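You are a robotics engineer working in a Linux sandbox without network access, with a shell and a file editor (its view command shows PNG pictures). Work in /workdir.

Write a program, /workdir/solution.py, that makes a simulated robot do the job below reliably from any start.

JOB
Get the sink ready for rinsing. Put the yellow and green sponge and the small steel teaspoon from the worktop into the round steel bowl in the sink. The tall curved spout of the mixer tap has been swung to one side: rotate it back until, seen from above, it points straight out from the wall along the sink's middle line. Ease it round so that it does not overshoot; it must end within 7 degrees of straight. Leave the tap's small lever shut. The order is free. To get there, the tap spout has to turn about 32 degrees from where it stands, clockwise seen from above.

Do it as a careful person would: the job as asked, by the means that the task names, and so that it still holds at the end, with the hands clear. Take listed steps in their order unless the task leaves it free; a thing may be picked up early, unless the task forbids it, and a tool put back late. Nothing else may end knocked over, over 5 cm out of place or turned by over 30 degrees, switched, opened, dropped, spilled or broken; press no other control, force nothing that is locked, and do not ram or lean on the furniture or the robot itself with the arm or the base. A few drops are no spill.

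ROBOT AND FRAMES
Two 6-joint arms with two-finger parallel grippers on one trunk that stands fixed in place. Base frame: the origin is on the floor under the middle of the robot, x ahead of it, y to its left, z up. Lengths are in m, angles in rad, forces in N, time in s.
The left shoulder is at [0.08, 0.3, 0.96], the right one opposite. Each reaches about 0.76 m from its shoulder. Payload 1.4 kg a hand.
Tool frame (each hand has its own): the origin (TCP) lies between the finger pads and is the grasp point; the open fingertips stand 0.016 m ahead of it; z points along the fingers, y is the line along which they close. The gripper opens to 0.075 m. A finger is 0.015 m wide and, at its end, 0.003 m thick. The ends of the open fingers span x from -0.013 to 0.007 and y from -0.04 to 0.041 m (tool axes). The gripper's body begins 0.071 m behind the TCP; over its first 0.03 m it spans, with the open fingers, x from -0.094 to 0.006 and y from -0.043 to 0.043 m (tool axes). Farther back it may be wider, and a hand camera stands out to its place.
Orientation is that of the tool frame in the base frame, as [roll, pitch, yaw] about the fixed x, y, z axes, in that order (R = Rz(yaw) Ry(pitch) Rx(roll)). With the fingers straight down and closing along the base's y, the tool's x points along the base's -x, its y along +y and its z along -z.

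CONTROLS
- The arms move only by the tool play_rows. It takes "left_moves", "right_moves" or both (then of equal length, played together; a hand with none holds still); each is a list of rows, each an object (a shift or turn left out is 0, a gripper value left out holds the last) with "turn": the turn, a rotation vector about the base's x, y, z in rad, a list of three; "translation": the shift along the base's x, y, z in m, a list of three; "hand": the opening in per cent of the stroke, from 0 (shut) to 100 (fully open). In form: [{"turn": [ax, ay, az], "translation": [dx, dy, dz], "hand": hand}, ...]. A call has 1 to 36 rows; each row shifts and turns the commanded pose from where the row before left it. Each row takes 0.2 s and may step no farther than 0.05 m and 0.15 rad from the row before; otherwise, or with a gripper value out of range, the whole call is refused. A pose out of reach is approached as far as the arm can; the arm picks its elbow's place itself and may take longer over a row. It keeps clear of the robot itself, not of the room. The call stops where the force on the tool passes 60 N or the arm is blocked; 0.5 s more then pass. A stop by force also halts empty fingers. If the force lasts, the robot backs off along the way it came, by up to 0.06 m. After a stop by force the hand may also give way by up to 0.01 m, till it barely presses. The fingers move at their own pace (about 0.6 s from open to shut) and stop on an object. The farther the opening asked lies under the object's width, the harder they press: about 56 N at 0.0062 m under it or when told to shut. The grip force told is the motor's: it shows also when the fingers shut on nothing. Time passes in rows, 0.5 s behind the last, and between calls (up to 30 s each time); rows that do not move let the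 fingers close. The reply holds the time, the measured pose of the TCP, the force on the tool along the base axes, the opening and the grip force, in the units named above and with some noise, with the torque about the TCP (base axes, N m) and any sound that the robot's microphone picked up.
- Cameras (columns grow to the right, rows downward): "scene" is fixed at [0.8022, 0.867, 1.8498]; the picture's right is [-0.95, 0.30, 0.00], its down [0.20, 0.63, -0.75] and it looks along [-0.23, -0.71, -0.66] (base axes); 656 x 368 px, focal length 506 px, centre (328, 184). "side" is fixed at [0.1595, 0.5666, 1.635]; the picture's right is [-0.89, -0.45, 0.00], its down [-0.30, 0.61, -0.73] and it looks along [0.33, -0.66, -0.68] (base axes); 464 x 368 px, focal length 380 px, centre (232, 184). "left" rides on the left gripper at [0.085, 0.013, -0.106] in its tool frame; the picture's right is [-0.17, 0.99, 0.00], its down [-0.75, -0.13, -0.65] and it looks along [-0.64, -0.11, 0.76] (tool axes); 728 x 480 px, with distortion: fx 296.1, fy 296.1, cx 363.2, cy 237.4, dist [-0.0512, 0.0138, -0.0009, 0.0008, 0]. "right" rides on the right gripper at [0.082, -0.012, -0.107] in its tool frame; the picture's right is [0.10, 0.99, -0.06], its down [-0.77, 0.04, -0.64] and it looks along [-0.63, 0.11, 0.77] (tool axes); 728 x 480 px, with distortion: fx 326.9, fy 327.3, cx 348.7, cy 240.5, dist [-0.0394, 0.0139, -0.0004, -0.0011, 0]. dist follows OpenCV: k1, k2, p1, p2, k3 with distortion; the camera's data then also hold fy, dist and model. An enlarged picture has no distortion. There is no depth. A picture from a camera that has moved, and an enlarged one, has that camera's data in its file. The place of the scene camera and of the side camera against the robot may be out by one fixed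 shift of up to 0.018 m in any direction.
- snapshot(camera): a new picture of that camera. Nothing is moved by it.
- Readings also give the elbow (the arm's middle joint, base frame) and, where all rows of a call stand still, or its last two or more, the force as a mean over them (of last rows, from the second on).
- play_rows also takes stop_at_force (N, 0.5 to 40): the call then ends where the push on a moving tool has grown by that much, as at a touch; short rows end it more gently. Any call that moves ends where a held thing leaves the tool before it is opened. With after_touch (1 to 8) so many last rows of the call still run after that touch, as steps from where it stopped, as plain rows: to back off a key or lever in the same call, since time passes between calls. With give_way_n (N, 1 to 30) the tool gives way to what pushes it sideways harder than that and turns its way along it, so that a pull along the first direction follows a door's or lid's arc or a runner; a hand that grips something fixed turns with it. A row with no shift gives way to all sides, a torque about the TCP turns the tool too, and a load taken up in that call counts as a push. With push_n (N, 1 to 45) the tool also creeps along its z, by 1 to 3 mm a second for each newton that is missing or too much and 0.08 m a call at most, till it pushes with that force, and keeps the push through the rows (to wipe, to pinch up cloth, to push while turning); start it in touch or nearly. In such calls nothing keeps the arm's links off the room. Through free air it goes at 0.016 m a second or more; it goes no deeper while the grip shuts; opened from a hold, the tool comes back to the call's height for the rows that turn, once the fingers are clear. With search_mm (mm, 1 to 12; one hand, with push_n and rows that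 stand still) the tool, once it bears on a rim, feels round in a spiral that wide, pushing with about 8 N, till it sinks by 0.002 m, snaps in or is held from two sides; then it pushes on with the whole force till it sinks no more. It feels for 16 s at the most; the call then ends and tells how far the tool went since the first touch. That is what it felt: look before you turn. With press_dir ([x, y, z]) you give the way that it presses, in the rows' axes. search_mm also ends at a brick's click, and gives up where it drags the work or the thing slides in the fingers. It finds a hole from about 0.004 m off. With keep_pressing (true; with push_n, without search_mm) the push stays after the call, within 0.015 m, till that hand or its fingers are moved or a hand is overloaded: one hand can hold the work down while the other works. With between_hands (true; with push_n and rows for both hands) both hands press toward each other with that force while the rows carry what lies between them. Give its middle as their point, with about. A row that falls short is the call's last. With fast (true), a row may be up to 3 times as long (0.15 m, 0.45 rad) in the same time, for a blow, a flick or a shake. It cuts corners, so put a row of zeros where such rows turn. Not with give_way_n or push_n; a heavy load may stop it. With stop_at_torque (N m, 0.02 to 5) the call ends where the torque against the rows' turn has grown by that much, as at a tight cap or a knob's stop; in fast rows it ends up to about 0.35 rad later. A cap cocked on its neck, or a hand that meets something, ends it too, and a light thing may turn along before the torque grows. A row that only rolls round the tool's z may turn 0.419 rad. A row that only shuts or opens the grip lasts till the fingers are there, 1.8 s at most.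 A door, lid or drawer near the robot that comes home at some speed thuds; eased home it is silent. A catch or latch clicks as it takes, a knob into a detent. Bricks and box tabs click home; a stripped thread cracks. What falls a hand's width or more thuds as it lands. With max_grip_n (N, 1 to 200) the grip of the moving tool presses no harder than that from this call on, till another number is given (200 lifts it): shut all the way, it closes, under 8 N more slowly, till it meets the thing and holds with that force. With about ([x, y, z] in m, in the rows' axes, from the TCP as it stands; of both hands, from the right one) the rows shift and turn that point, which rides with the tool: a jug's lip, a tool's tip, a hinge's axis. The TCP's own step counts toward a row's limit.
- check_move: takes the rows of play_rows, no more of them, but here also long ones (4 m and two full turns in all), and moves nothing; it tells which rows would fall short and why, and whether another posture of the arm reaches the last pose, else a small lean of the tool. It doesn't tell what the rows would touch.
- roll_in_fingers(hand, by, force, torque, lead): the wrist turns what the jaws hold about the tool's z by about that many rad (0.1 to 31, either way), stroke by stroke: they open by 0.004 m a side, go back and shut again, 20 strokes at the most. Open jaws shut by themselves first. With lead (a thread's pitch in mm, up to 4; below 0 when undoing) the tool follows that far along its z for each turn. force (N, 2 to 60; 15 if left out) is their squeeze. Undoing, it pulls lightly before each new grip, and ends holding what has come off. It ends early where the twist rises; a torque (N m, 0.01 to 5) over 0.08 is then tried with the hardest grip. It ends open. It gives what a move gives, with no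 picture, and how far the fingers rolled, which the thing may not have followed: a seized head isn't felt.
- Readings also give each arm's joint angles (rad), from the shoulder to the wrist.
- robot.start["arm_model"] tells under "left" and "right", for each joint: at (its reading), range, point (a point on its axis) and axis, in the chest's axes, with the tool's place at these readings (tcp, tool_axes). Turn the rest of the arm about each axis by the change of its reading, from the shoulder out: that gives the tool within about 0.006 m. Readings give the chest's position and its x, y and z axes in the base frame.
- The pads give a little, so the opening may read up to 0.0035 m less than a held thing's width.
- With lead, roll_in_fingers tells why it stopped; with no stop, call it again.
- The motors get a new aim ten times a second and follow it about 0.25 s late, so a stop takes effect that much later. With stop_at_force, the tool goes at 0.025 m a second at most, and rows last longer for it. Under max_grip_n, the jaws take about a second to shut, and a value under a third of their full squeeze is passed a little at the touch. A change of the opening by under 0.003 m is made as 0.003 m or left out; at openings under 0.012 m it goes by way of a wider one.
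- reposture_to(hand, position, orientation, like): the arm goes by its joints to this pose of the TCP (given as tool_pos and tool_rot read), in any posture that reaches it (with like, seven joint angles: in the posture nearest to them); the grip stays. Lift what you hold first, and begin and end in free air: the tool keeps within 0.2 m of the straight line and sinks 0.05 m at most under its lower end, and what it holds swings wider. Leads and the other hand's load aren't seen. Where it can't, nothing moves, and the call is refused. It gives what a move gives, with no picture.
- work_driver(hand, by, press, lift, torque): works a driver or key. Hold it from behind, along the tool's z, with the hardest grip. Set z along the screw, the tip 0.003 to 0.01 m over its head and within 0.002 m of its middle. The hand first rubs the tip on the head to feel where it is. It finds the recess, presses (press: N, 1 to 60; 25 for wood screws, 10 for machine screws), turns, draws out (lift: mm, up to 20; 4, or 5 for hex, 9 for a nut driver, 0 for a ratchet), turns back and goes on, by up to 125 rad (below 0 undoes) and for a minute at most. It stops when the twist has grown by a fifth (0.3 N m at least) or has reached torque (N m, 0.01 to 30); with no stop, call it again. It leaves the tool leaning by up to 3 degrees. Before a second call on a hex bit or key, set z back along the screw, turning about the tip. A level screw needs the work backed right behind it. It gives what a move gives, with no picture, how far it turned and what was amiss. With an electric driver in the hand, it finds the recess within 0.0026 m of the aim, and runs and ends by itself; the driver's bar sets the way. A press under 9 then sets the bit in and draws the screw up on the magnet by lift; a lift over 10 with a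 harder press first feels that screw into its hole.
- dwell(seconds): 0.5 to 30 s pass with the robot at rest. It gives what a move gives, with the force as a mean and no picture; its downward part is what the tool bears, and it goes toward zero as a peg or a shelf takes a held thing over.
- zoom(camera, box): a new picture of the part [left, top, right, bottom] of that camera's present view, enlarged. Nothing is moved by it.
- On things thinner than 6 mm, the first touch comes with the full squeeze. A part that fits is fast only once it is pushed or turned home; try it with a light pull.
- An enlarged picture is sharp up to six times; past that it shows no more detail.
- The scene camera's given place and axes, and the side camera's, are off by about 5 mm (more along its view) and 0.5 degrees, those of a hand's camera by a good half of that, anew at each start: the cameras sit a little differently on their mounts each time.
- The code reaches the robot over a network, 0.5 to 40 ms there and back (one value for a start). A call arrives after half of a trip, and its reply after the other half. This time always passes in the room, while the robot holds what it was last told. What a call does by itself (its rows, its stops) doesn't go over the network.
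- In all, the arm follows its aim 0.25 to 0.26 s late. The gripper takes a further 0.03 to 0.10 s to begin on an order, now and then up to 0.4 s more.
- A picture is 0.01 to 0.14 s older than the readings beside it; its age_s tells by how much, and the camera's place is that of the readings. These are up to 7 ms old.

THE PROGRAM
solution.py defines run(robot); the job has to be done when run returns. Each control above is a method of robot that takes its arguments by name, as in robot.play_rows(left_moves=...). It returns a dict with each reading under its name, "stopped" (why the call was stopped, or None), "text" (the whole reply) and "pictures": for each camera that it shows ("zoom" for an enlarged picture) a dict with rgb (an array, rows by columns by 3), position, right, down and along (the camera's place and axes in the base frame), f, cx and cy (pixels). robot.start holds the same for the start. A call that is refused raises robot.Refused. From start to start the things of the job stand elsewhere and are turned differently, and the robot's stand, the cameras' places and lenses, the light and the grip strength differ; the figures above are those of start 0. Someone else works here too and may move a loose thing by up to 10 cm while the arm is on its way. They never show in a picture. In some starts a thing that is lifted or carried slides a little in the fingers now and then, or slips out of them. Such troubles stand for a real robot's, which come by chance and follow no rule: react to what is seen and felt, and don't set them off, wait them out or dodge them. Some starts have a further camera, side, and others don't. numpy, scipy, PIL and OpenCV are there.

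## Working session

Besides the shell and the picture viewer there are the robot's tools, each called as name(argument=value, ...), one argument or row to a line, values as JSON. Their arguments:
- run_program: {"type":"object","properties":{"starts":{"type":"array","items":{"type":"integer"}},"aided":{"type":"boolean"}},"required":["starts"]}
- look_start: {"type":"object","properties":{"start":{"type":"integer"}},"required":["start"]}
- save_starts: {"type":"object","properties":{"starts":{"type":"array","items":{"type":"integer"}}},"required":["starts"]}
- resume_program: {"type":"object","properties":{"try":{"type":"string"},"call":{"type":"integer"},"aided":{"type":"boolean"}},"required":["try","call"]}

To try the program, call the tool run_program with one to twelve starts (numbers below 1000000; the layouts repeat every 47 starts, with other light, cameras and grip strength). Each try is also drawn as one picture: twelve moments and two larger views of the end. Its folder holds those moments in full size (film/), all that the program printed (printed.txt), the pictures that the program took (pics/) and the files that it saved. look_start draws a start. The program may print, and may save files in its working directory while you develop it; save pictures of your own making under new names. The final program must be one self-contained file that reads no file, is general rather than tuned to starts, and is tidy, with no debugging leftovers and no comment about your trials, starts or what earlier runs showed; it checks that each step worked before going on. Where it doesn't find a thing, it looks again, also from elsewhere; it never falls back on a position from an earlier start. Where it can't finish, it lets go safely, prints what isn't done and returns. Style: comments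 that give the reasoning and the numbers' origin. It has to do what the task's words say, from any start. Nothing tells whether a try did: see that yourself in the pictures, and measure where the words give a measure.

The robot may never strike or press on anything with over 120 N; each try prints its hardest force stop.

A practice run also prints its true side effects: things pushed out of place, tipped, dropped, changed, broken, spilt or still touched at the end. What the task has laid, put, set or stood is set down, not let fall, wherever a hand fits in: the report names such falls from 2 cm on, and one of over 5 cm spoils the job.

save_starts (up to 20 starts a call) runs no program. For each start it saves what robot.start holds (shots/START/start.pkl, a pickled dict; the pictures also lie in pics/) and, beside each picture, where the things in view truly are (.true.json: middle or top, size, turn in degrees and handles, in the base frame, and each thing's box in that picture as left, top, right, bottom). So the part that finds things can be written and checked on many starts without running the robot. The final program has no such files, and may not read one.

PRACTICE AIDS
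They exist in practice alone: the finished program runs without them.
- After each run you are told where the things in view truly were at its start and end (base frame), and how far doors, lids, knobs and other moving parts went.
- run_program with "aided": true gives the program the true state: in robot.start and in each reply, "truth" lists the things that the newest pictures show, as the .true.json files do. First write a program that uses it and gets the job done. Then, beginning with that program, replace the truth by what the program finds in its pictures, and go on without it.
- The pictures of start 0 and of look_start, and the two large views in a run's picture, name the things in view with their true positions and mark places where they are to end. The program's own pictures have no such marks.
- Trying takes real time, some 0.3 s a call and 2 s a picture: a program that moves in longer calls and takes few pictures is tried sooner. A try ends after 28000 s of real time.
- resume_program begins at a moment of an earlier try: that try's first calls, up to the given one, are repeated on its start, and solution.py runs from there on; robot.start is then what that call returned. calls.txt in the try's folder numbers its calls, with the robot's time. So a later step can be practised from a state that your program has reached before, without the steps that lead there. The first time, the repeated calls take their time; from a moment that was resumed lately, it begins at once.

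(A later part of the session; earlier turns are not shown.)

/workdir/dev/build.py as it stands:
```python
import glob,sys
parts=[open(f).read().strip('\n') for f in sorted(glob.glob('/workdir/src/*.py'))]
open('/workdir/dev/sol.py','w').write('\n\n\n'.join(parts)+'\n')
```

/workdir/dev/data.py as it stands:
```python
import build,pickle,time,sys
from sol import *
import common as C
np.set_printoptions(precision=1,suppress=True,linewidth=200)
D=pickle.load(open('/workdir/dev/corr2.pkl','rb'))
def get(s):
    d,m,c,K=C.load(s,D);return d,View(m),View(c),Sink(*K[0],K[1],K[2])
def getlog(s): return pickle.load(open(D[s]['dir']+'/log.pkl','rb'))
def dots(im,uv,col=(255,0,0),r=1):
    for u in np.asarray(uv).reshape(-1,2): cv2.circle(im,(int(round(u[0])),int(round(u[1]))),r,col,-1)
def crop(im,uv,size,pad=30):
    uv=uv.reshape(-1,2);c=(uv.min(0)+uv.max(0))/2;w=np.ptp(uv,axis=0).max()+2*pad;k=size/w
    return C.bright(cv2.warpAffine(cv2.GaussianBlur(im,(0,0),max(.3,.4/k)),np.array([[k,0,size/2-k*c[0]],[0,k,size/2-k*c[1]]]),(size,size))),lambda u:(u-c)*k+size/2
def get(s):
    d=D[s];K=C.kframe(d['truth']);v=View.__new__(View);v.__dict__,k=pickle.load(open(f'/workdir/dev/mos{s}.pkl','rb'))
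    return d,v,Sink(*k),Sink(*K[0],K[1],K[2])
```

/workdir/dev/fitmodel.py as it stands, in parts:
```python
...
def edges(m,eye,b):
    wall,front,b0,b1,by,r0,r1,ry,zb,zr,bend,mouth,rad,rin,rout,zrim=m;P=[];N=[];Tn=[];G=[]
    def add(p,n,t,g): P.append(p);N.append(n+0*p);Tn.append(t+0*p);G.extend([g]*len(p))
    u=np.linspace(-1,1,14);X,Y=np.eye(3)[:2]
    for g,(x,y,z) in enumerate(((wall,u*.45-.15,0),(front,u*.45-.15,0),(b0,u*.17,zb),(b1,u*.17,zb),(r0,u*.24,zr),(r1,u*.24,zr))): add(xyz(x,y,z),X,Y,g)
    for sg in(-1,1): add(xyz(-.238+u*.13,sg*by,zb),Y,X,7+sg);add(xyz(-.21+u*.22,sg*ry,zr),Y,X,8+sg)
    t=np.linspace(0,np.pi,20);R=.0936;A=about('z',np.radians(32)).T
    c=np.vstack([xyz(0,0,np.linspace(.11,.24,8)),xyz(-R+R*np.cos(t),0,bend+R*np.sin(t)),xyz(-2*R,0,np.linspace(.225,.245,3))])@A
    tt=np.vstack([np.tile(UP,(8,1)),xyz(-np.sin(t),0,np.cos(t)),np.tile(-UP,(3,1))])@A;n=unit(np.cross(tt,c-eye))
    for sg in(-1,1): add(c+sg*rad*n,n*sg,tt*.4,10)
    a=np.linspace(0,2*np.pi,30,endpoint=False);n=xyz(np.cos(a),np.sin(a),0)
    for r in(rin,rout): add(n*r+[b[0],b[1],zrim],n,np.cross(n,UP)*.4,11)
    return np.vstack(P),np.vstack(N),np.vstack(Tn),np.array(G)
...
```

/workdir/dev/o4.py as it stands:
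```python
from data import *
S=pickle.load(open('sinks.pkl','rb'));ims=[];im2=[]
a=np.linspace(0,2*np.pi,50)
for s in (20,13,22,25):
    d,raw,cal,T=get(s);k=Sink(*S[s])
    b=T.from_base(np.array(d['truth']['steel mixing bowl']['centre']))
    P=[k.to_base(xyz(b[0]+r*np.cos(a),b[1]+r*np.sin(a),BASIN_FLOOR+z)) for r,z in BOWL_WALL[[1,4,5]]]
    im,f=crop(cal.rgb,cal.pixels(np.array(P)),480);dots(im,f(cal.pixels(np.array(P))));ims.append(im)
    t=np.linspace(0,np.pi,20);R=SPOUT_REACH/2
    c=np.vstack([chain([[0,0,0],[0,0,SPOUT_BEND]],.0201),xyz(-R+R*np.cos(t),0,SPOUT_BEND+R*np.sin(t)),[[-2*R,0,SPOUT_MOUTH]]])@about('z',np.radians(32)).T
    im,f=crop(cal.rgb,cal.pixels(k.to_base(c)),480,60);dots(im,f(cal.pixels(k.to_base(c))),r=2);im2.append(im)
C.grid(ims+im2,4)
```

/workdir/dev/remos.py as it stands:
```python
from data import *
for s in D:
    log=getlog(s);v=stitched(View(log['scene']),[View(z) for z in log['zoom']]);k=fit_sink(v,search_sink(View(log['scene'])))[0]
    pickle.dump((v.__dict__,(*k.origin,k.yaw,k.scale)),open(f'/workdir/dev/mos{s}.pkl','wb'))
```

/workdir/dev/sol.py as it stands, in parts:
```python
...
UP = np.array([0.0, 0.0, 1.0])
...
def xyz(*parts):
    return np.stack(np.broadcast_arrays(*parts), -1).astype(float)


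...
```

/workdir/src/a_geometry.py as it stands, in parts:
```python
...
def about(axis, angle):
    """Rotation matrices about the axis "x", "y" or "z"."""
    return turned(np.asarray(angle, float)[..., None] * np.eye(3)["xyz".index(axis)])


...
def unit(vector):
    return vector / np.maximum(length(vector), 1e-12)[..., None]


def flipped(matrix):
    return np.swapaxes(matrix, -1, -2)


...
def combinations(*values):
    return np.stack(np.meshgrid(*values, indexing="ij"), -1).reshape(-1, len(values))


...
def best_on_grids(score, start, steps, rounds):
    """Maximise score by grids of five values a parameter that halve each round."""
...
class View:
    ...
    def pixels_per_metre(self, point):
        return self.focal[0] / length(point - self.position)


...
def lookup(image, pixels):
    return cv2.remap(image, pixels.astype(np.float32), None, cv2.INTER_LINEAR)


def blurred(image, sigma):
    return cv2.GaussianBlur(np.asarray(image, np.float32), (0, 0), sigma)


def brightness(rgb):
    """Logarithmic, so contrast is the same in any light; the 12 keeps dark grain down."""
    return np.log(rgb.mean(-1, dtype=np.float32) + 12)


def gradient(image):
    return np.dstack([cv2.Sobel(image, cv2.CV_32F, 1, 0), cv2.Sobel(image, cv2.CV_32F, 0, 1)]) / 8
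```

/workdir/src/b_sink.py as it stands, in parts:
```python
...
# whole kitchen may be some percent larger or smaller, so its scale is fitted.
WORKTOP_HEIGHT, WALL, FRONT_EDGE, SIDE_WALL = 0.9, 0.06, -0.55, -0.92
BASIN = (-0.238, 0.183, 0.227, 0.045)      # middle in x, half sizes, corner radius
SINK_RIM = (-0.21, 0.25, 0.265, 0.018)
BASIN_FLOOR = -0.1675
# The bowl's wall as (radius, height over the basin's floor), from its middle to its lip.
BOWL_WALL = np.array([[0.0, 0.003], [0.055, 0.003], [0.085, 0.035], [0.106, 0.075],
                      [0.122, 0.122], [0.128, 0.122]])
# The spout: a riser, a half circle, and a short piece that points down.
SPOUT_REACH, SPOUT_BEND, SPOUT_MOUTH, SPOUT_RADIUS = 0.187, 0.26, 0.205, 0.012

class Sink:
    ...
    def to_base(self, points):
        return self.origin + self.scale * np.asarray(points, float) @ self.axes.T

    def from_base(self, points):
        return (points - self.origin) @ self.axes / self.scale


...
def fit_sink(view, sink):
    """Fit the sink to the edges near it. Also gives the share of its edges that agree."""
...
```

```bash
cd /workdir; sed -i 's/= 0.9, 0.06, -0.55, -0.92/= 0.9, 0.07, -0.541, -0.92/; s/BASIN = (-0.238, 0.183, 0.227, 0.045)/BASIN = (-0.231, 0.182, 0.227, 0.045)/; s/SINK_RIM = (-0.21, 0.25, 0.265, 0.018)/SINK_RIM = (-0.202, 0.25, 0.264, 0.018)/; s/0.187, 0.26, 0.205, 0.012/0.187, 0.252, 0.2, 0.0115/' src/b_sink.py; cd dev; python3 remos.py; sed -i 's/^m0=.*/m0=np.array([.07,-.541,-.413,-.049,.227,-.452,.048,.264,0,0.002,.252,.2,.0115,.119,.1275,-.044])/; s/for r in(rin,rout): add/for r in(rout,): add/' fitmodel.py; python3 fitmodel.py
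sed -i "s/d,raw,cal,T=get(s);k=Sink(\*S\[s\])/d,raw,k,T=get(s);k=T;cal=raw.posed(*pickle.load(open('truecams.pkl','rb'))[s])/; s/BOWL_WALL\[\[1,4,5\]\]/BOWL_WALL[[1,2,3,5]]/; s/(20,13,22,25)/(0,17,22,25)/" o4.py; python3 o4.py
```

```text
{'wall': 0.0707, 'front': -0.5417, 'b0': -0.4136, 'b1': -0.0491, 'by': 0.2268, 'r0': -0.4511, 'r1': 0.0489, 'ry': 0.2659, 'zb': -0.0001, 'zr': 0.0019, 'bend': 0.2524, 'mouth': 0.2, 'rad': 0.011, 'rin': 0.119, 'rout': 0.1278, 'zrim': -0.0434}
0 0.25 [-9.8  4.7 -3.8] [ 0.5   0.36 -0.13]
4 0.23 [-14.3 -10.8   9. ] [-0.03  0.35 -0.07]
7 0.27 [  3.5 -11.    6.8] [-0.22  0.53  0.07]
8 0.24 [ 3.4 -0.4 -5.8] [-0.01 -0.02 -0.16]
1 0.19 [ 2.2 12.  -3.8] [-0.18 -0.11 -0.13]
13 0.73 [15.5 19.3 15.1] [0.23 0.4  0.32]
15 0.25 [ 6.6  0.2 -1. ] [-0.32 -0.   -0.52]
17 0.32 [-4.3 -4.1 -3.3] [-0.37 -0.31 -0.  ]
19 0.32 [ 6.6 -4.8 -2.1] [-0.47 -0.35 -0.11]
2 0.31 [ 9.9  2.2 -8.1] [ 0.18 -0.2   0.2 ]
20 0.32 [8.1 8.7 4.2] [ 0.37 -0.43 -0.3 ]
22 0.22 [  2.6   6.4 -10.5] [ 0.41  0.03 -1.07]
23 0.17 [ 5.  -4.8  4.6] [0.3  0.17 0.12]
25 0.27 [-8.6  7.   1.4] [-0.11  0.15 -0.38]
27 0.29 [ 5.1  8.9 -2.1] [ 0.08 -0.69 -0.38]
5 0.21 [-6.4  9.6 -1.9] [-0.12 -0.08  0.38]
```

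View /workdir/dev/t.png

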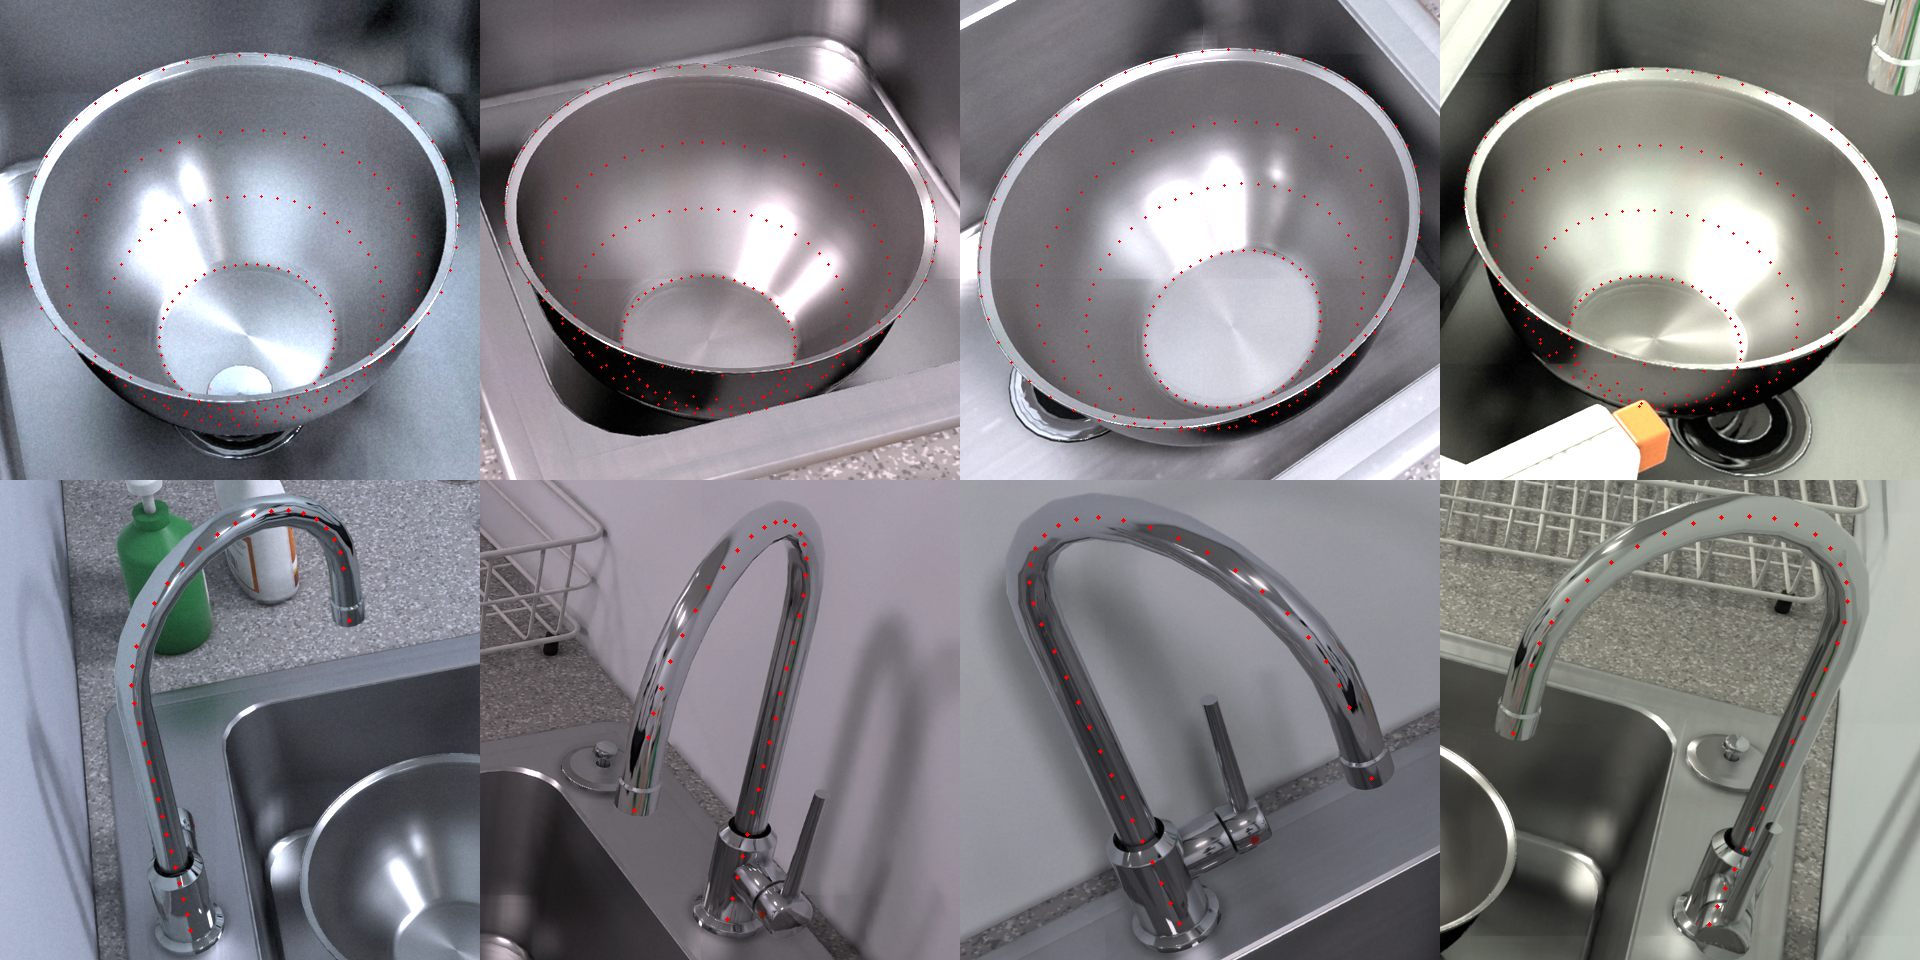

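```bash
cd /workdir; python3 - <<'E'
s=open('src/b_sink.py').read()
s=s.replace("""[0.085, 0.035], [0.106, 0.075],
                      [0.122, 0.122], [0.128, 0.122]])""","""[0.087, 0.034], [0.107, 0.073],
                      [0.119, 0.123], [0.1275, 0.1235]])""").replace("(-0.202, 0.25, 0.264, 0.018)","(-0.201, 0.25, 0.266, 0.018)").replace("0.252, 0.2, 0.0115","0.252, 0.2, 0.011")
s+='''

def edge_field(view, near, smoothing):
    """Edge directions, blurred over some metres at a point. 4 % contrast counts half."""
    sigma = max(smoothing * view.pixels_per_metre(near), 0.7)
    slope = gradient(blurred(brightness(view.rgb), sigma))
    return slope / np.sqrt((slope ** 2).sum(-1, keepdims=True) + (0.016 / sigma) ** 2)


def edge_support(view, field, points, tangents):
    """+1 where an edge of the picture runs along the tangent, -1 where it crosses it."""
    pixels = view.pixels(points)
    along = unit(view.pixels(points + 0.001 * tangents) - pixels)
    slope = lookup(field, pixels)
    return (slope ** 2).sum(-1) - 2 * (slope * along).sum(-1) ** 2


def find_bowl(view, sink):
    """The middle of the bowl's foot, from the ring of its lip; None if there is none."""
    angles = np.linspace(0, 2 * np.pi, 120, endpoint=False)
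    spokes = xyz(np.cos(angles), np.sin(angles), 0)
    (inner, _), (outer, lip) = BOWL_WALL[-2:]

    def scorer(smoothing):
        field = edge_field(view, sink.to_base([BASIN[0], 0, 0]), smoothing)

        def score(places):
            middles = xyz(*places.T, BASIN_FLOOR + lip)[:, None]
            return sum(edge_support(view, field, sink.to_base(middles + radius * spokes),
                                    np.cross(UP, spokes) @ sink.axes.T).mean(1)
                       for radius in (inner, outer)) / 2
        return score

    places = combinations(np.arange(-0.33, -0.13, 0.003), np.arange(-0.14, 0.14, 0.003))
    place, support = best_on_grids(scorer(0.001), places[scorer(0.002)(places).argmax()],
                                   [0.0015, 0.0015], 2)
    return (sink.to_base([*place, BASIN_FLOOR]) if support > 0.2 else None), support


def spout_line(angles):
    """Middle points and tangents of the spout in the sink's frame, for each swing angle."""
    radius, bow = SPOUT_REACH / 2, np.linspace(0, np.pi, 50)
    points = np.vstack([
        xyz(0, 0, np.arange(0.1, SPOUT_BEND, 0.006)),
        xyz(radius * (np.cos(bow) - 1), 0, SPOUT_BEND + radius * np.sin(bow)),
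        xyz(-SPOUT_REACH, 0, np.linspace(SPOUT_BEND, SPOUT_MOUTH, 10)[1:])])
    swung = flipped(about("z", angles))
    return points @ swung, unit(np.gradient(points, axis=0)) @ swung


def find_spout(view, sink):
    """The spout's angle from straight, anticlockwise from above; None if it is not seen.

    Chrome mirrors the room in streaks that run along the tube, so the edges inside the
    tube count as well as its outline.
    """
    def scorer(smoothing, lanes):
        field = edge_field(view, sink.to_base([-0.1, 0, SPOUT_BEND]), smoothing)

        def score(guesses):
            points, tangents = spout_line(guesses[:, 0])
            # The second parameter is a shift across the picture: it takes up the sink's error.
            points = sink.to_base(points) + guesses[:, 1, None, None] * view.axes[:, 0]
            tangents = tangents @ sink.axes.T
            across = unit(np.cross(tangents, points - view.position)) * SPOUT_RADIUS * sink.scale
            return sum(weight * edge_support(view, field, points + side * lane * across,
                                             tangents).mean(1)
                       for lane, weight in lanes for side in (-1, 1))
        return score

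    guesses = combinations(np.radians(np.arange(-62, 62, 0.5)), np.arange(-2, 3) * 0.002)
    rough = scorer(0.0012, [(0.15, 0.1), (0.45, 0.1), (0.75, 0.1), (1, 0.2), (1.5, -0.2)])
    fine = scorer(0.0007, [(0.5, 0.1), (0.75, 0.1), (1, 0.3), (1.3, -0.2)])
    best, support = best_on_grids(fine, guesses[rough(guesses).argmax()], [0.015, 0.001], 3)
    return best, support
'''
open('src/b_sink.py','w').write(s)
E
cd dev; cat > t_tap.py <<'E'
from data import *
def half(v,k):
    w=copy.copy(v);w.rgb=cv2.resize(v.rgb,None,fx=k,fy=k,interpolation=cv2.INTER_AREA);w.focal=v.focal*k;w.centre=(v.centre+.5)*k-.5;return w
if __name__=='__main__':
  for s in D:
    d,v,k,T=get(s);v=half(v,.6);t=time.time();k,ag=fit_sink(v,k)
    b,sb=find_bowl(v,k);a,sa=find_spout(v,k)
    print(s,'%.2f'%ag,(k.origin-T.origin)*1e3,(k.from_base(b)-T.from_base(np.array(d['truth']['steel mixing bowl']['centre'])))[:2]*1e3,'%.2f  ang %.1f shift %.1f %.2f  %.1fs'%(sb,np.degrees(a[0]),a[1]*1e3,sa,time.time()-t))
E
python3 t_tap.py
```

```text
0 0.79 [ 18.5 -17.8   6. ] [0.2 4.3] 0.78  ang 29.4 shift 2.3 0.57  1.1s
4 0.63 [18.1 14.5 -4.3] [-0.2 -3.5] 0.72  ang 40.6 shift 0.2 0.48  0.9s
7 0.94 [ 4.5 16.6 -2.3] [-0.1  1.3] 0.82  ang 33.8 shift 3.8 0.55  1.0s
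8 0.91 [-4.6  3.8  6.8] [-1.3  0.3] 0.84  ang 32.7 shift 1.2 0.69  1.0s
1 0.91 [-2.7 -9.2  1.4] [-0.4  0.3] 0.69  ang 32.4 shift 0.2 0.62  1.0s
13 0.58 [-14.5 -20.2  -9.7] [ 7.  16.5] 0.61  ang 34.6 shift -6.2 0.39  1.0s
15 0.97 [-1.6  7.1 -3. ] [0.1 1.6] 0.62  ang 33.4 shift 1.5 0.67  1.0s
17 0.64 [-2.   6.2  9.8] [ 0.3 -3.5] 0.76  ang 33.0 shift 1.5 0.56  1.0s
19 0.68 [-13.6  16.    5.9] [-1.4 -4.4] 0.73  ang 32.7 shift 3.5 0.55  1.0s
2 0.73 [ -7.7 -10.2   3.3] [-2.1  2.4] 0.80  ang 31.6 shift -1.5 0.60  1.0s
20 0.76 [-12.1 -10.8   1.7] [-0.2  6.9] 0.60  ang 27.5 shift -3.8 0.56  1.1s
22 0.82 [6.5 4.6 1.8] [0.5 0.3] 0.80  ang 31.6 shift -0.5 0.69  1.0s
23 0.84 [-3.9  0.9  1.8] [-0.9  4.1] 0.76  ang 31.4 shift 1.0 0.57  1.0s
25 0.76 [ 5.7 -3.3  1. ] [ 0.9 -5.2] 0.84  ang 32.4 shift -1.2 0.58  0.9s
27 0.85 [-15.6  -1.2  11.3] [-0.6  3.6] 0.78  ang 30.6 shift -4.0 0.52  1.0s
5 0.83 [-1.6 -6.   4.4] [0.3 4.2] 0.80  ang 31.9 shift -0.2 0.57  1.1s
```

```bash
cd /workdir && ls -la . src dev runs && cat src/a_geometry.py
```

```text
.:
total 36
drwxr-xr-x  8 agent agent 4096 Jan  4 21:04 .
drwxr-xr-x 22 root  root  4096 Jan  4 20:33 ..
drwxr-xr-x  3 agent agent 4096 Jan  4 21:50 dev
drwxr-xr-x  2 agent agent 4096 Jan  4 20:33 pics
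drwxr-xr-x 21 agent agent 4096 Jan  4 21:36 runs
drwxr-xr-x 32 agent agent 4096 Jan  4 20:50 shots
-rw-r--r--  1 agent agent 1974 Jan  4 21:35 solution.py
drwxr-xr-x  2 agent agent 4096 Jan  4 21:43 src
drwxr-xr-x  3 agent agent 4096 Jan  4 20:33 start0

dev:
total 399024
drwxr-xr-x 3 agent agent     4096 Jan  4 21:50 .
drwxr-xr-x 8 agent agent     4096 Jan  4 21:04 ..
drwxr-xr-x 2 agent agent     4096 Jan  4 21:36 __pycache__
-rw-r--r-- 1 agent agent      164 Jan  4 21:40 build.py
-rw-r--r-- 1 agent agent     1534 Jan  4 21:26 cal0.py
-rw-r--r-- 1 agent agent     2233 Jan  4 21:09 collect.py
-rw-r--r-- 1 agent agent     1312 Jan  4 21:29 common.py
-rw-r--r-- 1 agent agent   638230 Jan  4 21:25 corr.pkl
-rw-r--r-- 1 agent agent   651380 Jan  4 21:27 corr2.pkl
-rw-r--r-- 1 agent agent      930 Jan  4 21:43 data.py
-rw-r--r-- 1 agent agent     3531 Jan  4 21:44 fitmodel.py
-rw-r--r-- 1 agent agent     1630 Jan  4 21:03 k0.py
-rw-r--r-- 1 agent agent     2199 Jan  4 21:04 kin.py
-rw-r--r-- 1 agent agent  4635047 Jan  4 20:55 m1.png
-rw-r--r-- 1 agent agent  4612444 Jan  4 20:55 m2.png
-rw-r--r-- 1 agent agent      415 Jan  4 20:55 mont.py
-rw-r--r-- 1 agent agent 24699113 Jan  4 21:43 mos0.pkl
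-rw-r--r-- 1 agent agent 24699113 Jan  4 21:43 mos1.pkl
-rw-r--r-- 1 agent agent 24699113 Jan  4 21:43 mos13.pkl
-rw-r--r-- 1 agent agent 24699113 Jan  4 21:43 mos15.pkl
-rw-r--r-- 1 agent agent 24699113 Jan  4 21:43 mos17.pkl
-rw-r--r-- 1 agent agent 24699113 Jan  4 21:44 mos19.pkl
-rw-r--r-- 1 agent agent 24699113 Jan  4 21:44 mos2.pkl
-rw-r--r-- 1 agent agent 24699113 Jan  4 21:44 mos20.pkl
-rw-r--r-- 1 agent agent 24699113 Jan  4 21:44 mos22.pkl
-rw-r--r-- 1 agent agent 24699113 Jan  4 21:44 mos23.pkl
-rw-r--r-- 1 agent agent 24699113 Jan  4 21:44 mos25.pkl
-rw-r--r-- 1 agent agent 24699113 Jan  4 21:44 mos27.pkl
-rw-r--r-- 1 agent agent 24699113 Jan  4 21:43 mos4.pkl
-rw-r--r-- 1 agent agent 24699113 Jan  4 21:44 mos5.pkl
-rw-r--r-- 1 agent agent 24699113 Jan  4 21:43 mos7.pkl
-rw-r--r-- 1 agent agent 24699113 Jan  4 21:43 mos8.pkl
-rw-r--r-- 1 agent agent      363 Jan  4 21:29 o1.py
-rw-r--r-- 1 agent agent      944 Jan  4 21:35 o2.py
-rw-r--r-- 1 agent agent      712 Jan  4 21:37 o3.py
-rw-r--r-- 1 agent agent      812 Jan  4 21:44 o4.py
-rw-r--r-- 1 agent agent     2724 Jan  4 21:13 reg0.py
-rw-r--r-- 1 agent agent     2320 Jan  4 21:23 reg1.py
-rw-r--r-- 1 agent agent      254 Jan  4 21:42 remos.py
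-rw-r--r-- 1 agent agent     1702 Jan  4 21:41 sinks.pkl
-rw-r--r-- 1 agent agent    19179 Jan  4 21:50 sol.py
-rw-r--r-- 1 agent agent      903 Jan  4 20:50 summ.py
-rw-r--r-- 1 agent agent  2681470 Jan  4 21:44 t.png
-rw-r--r-- 1 agent agent      454 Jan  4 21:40 t_sink.py
-rw-r--r-- 1 agent agent      550 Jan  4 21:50 t_tap.py
-rw-r--r-- 1 agent agent      598 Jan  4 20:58 tile.py
-rw-r--r-- 1 agent agent     2714 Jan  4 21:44 truecams.pkl

runs:
total 84
drwxr-xr-x 21 agent agent 4096 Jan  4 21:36 .
drwxr-xr-x  8 agent agent 4096 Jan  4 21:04 ..
drwxr-xr-x  4 agent agent 4096 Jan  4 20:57 003_start0
drwxr-xr-x  4 agent agent 4096 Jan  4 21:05 004_start18
drwxr-xr-x  4 agent agent 4096 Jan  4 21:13 005_start0
drwxr-xr-x  4 agent agent 4096 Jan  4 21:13 005_start4
drwxr-xr-x  4 agent agent 4096 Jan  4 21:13 005_start7
drwxr-xr-x  4 agent agent 4096 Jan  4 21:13 005_start8
drwxr-xr-x  4 agent agent 4096 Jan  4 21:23 006_start1
drwxr-xr-x  4 agent agent 4096 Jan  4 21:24 006_start13
drwxr-xr-x  4 agent agent 4096 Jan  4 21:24 006_start15
drwxr-xr-x  4 agent agent 4096 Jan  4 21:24 006_start17
drwxr-xr-x  4 agent agent 4096 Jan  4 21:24 006_start19
drwxr-xr-x  4 agent agent 4096 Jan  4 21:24 006_start2
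drwxr-xr-x  4 agent agent 4096 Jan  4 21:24 006_start20
drwxr-xr-x  4 agent agent 4096 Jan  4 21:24 006_start22
drwxr-xr-x  4 agent agent 4096 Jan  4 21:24 006_start23
drwxr-xr-x  4 agent agent 4096 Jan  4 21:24 006_start25
drwxr-xr-x  4 agent agent 4096 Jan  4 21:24 006_start27
drwxr-xr-x  4 agent agent 4096 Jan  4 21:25 006_start5
drwxr-xr-x  4 agent agent 4096 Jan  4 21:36 007_start7

src:
total 32
drwxr-xr-x 2 agent agent 4096 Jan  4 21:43 .
drwxr-xr-x 8 agent agent 4096 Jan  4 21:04 ..
-rw-r--r-- 1 agent agent 9999 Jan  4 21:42 a_geometry.py
-rw-r--r-- 1 agent agent 9178 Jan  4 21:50 b_sink.py
"""Get the sink ready: sponge and teaspoon into the steel bowl, tap spout straight.

The sink is found in the scene camera and fixes a frame for everything else. The
worktop's speckle, seen by the scene camera and by the hand cameras, tells where
the hands truly are. Grips, releases and paths are then searched with a model of
the arms and the room, since much of the work lies at the end of their reach.

Lengths are in m, angles in rad, forces in N.
"""
import copy

import cv2
import numpy as np
from scipy import ndimage
from scipy.optimize import least_squares
from scipy.spatial.transform import Rotation


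class Trouble(Exception):
    """A step did not work; the text says which."""


# --------------------------------------------------------------------- geometry

UP = np.array([0.0, 0.0, 1.0])


def turned(vector):
    """Rotation matrices of rotation vectors."""
    vector = np.asarray(vector, float)
    return Rotation.from_rotvec(vector.reshape(-1, 3)).as_matrix().reshape(vector.shape + (3,))


def turn_of(matrix):
    return Rotation.from_matrix(matrix).as_rotvec()


def about(axis, angle):
    """Rotation matrices about the axis "x", "y" or "z"."""
    return turned(np.asarray(angle, float)[..., None] * np.eye(3)["xyz".index(axis)])


def xyz(*parts):
    return np.stack(np.broadcast_arrays(*parts), -1).astype(float)


def length(vector):
    return np.sqrt(np.einsum("...i,...i->...", vector, vector))


def unit(vector):
    return vector / np.maximum(length(vector), 1e-12)[..., None]


def flipped(matrix):
    return np.swapaxes(matrix, -1, -2)


def placed(position, axes, points):
    """Points given in a frame (or a stack of frames), in the base frame."""
    return position[..., None, :] + points @ flipped(axes)


def combinations(*values):
    return np.stack(np.meshgrid(*values, indexing="ij"), -1).reshape(-1, len(values))


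def chain(corners, step):
    """Points at most a step apart along a polyline."""
    corners = np.asarray(corners, float)
    legs = [np.linspace(a, b, int(length(b - a) / step) + 1, endpoint=False)
            for a, b in zip(corners[:-1], corners[1:])]
    return np.vstack(legs + [corners[-1:]])


def best_on_grids(score, start, steps, rounds):
    """Maximise score by grids of five values a parameter that halve each round."""
    best, steps = np.asarray(start, float), np.asarray(steps, float)
    offsets = combinations(*[np.arange(-2, 3)] * len(best))
    for halvings in range(rounds):
        tried = best + offsets * steps / 2 ** halvings
        scores = score(tried)
        best = tried[scores.argmax()]
    return best, scores.max()


# --------------------------------------------------------------------- the arms

# Link sizes and joint ranges as robot.start["arm_model"] gives them. The joints here
# are yaw, shoulder, elbow, wrist pitch, wrist swing and roll, signed alike for both
# arms. The forearm is cranked, so the arm is straight at an elbow angle of CRANK.
ROOT = {"left": np.array([0.06, 0.3, 0.96]), "right": np.array([0.06, -0.3, 0.96])}
SHOULDER, UPPER_ARM, FOREARM, CRANK, WRIST = 0.02, 0.264, 0.2522, 0.2402, 0.074
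TCP_FROM_SWING = np.array([0.044, 0.0, 0.1663])
LOWEST = np.array([-1.5, -1.536, CRANK, -1.536, -1.536, -2.059])
HIGHEST = np.array([1.5, 2.059, 3.054, 1.536, 1.536, 2.059])
STROKE, FINGERTIP = 0.075, 0.016


class Posture:
    """Forward kinematics of one set of joint angles or a stack of them."""

    def __init__(self, hand, joints):
        yaw, shoulder, elbow, pitch, swing, roll = np.moveaxis(joints[..., None], -2, 0)
        outward = np.concatenate([np.cos(yaw), np.sin(yaw), 0 * yaw], -1)

        def leaning(angle):
            return np.sin(angle) * outward + np.cos(angle) * UP

        self.shoulder = ROOT[hand] + SHOULDER * outward
        self.elbow = self.shoulder + UPPER_ARM * leaning(shoulder)
        self.wrist = self.elbow + FOREARM * leaning(shoulder + elbow - CRANK)
        self.forearm = leaning(shoulder + elbow)
        link = leaning(shoulder + elbow + pitch)
        self.swing = self.wrist + WRIST * link
        self.swing_axis = leaning(shoulder + elbow + pitch + np.pi / 2)
        z = np.cos(swing) * link + np.sin(swing) * np.cross(UP, outward)
        x = np.cos(roll) * self.swing_axis + np.sin(roll) * np.cross(z, self.swing_axis)
        self.axes = np.stack([x, np.cross(z, x), z], -1)
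        self.tcp = self.swing + self.axes @ TCP_FROM_SWING


def joints_for(hand, tcp, axes):
    """Inverse kinematics, elbow up. Beyond reach the elbow comes out under its range."""
    x, z = axes[..., 0], axes[..., 2]
    swing = tcp - axes @ TCP_FROM_SWING - ROOT[hand]
    yaw = np.arctan2(swing[..., 1], swing[..., 0])
    cos, sin = np.cos(yaw), np.sin(yaw)
    link = np.arctan2(cos * z[..., 0] + sin * z[..., 1], z[..., 2]) % (2 * np.pi)
    out = length(swing[..., :2]) - SHOULDER - WRIST * np.sin(link)
    up = swing[..., 2] - WRIST * np.cos(link)
    stretch = (out ** 2 + up ** 2 - UPPER_ARM ** 2 - FOREARM ** 2) / (2 * UPPER_ARM * FOREARM)
    bend = np.arccos(np.clip(stretch, -1, 1))
    shoulder = np.arctan2(out, up) - np.arctan2(FOREARM * np.sin(bend),
                                                UPPER_ARM + FOREARM * np.cos(bend))
    swing_axis = xyz(np.cos(link) * cos, np.cos(link) * sin, -np.sin(link))
    roll = np.arctan2((np.cross(z, swing_axis) * x).sum(-1), (swing_axis * x).sum(-1))
    return xyz(yaw, shoulder, CRANK + bend - np.sqrt(2 * np.maximum(stretch - 1, 0)),
               link - shoulder - bend - CRANK,
               np.arcsin(np.clip(cos * z[..., 1] - sin * z[..., 0], -1, 1)), roll)


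def slack(joints):
    """How far the joint nearest to an end of its range is from it."""
    return np.minimum(joints - LOWEST, HIGHEST - joints).min(-1)


def pointing(heading, tilt, lean=0.0):
    """Tool axes: fingers down, tilted toward a heading, then leant about that heading."""
    return about("z", heading) @ about("x", lean) @ about("y", np.pi - np.asarray(tilt))


# ---------------------------------------------------------------------- cameras

class View:
    """A picture with its camera. The columns of axes are right, down and along."""

    def __init__(self, picture):
        self.rgb = np.asarray(picture["rgb"], np.uint8)
        self.position = np.array(picture["position"], float)
        left, _, right = np.linalg.svd(xyz(picture["right"], picture["down"], picture["along"]))
        self.axes = left @ right
        self.focal = np.array([picture["f"], picture.get("fy", picture["f"])], float)
        # The given centre counts from the picture's corner, OpenCV from a pixel's middle.
        self.centre = np.array([picture["cx"], picture["cy"]], float) - 0.5
        self.distortion = picture.get("dist")

    def posed(self, position, axes):
        view = copy.copy(self)
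        view.position, view.axes = position, axes
        return view

    def slopes(self, points):
        seen = (points - self.position) @ self.axes
        return seen[..., :2] / np.maximum(seen[..., 2:], 1e-4)

    def pixels(self, points):
        slopes = np.clip(self.slopes(points), -3, 3)
        if self.distortion is not None:
            k1, k2, p1, p2, k3 = self.distortion
            x, y = slopes[..., 0], slopes[..., 1]
            r2 = x * x + y * y
            gain = 1 + r2 * (k1 + r2 * (k2 + r2 * k3))
            bent = xyz(x * gain + 2 * p1 * x * y + p2 * (r2 + 2 * x * x),
                       y * gain + 2 * p2 * x * y + p1 * (r2 + 2 * y * y))
            # Far outside the picture the polynomial would fold back into it.
            slopes = np.where(r2[..., None] < 4, bent, slopes)
        return slopes * self.focal + self.centre

    def shows(self, points):
        pixels = self.pixels(points)
        return ((pixels >= 1) & (pixels <= np.array(self.rgb.shape[1::-1]) - 2)).all(-1)

    def sample(self, points, image=None):
        """The picture (or an image of its size) at a 2-D array of points; 0 outside."""
        return lookup(self.rgb if image is None else image, self.pixels(points))

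    def cast(self, points, height):
        """Where the sight lines through the points meet a level plane."""
        rays = points - self.position
        return self.position + rays * (height - self.position[2]) / np.minimum(rays[..., 2:], -1e-4)

    def pixels_per_metre(self, point):
        return self.focal[0] / length(point - self.position)


def stitched(whole, tiles):
    """One sharp view from enlarged pictures, each matched to the whole one's exposure."""
    def corners(tile):
        return (np.array([[0, 0], tile.rgb.shape[1::-1]]) - tile.centre) / tile.focal

    view = copy.copy(tiles[0])
    slopes = np.vstack([corners(tile) for tile in tiles])
    view.centre = -slopes.min(0) * view.focal
    width, height = (np.ptp(slopes, axis=0) * view.focal).astype(int)
    view.rgb = np.zeros((height, width, 3), np.uint8)
    for tile in tiles:
        x, y = np.linspace(*corners(tile), 60)[1:-1].T
        probes = tile.position + xyz(x[None], y[:, None], 1) @ tile.axes.T
        ratios = (blurred(whole.sample(probes), 1) + 1) / (blurred(tile.sample(probes), 1) + 1)
        gain = np.median(ratios[whole.shows(probes)], 0)
        size = view.focal / tile.focal
        cv2.warpAffine(np.clip(tile.rgb * gain + 0.5, 1, 255).astype(np.uint8),
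                       np.column_stack([np.diag(size), view.centre - size * tile.centre]),
                       (width, height), view.rgb, cv2.INTER_CUBIC, cv2.BORDER_TRANSPARENT)
    return view


def lookup(image, pixels):
    return cv2.remap(image, pixels.astype(np.float32), None, cv2.INTER_LINEAR)


def blurred(image, sigma):
    return cv2.GaussianBlur(np.asarray(image, np.float32), (0, 0), sigma)


def brightness(rgb):
    """Logarithmic, so contrast is the same in any light; the 12 keeps dark grain down."""
    return np.log(rgb.mean(-1, dtype=np.float32) + 12)


def gradient(image):
    return np.dstack([cv2.Sobel(image, cv2.CV_32F, 1, 0), cv2.Sobel(image, cv2.CV_32F, 0, 1)]) / 8
```

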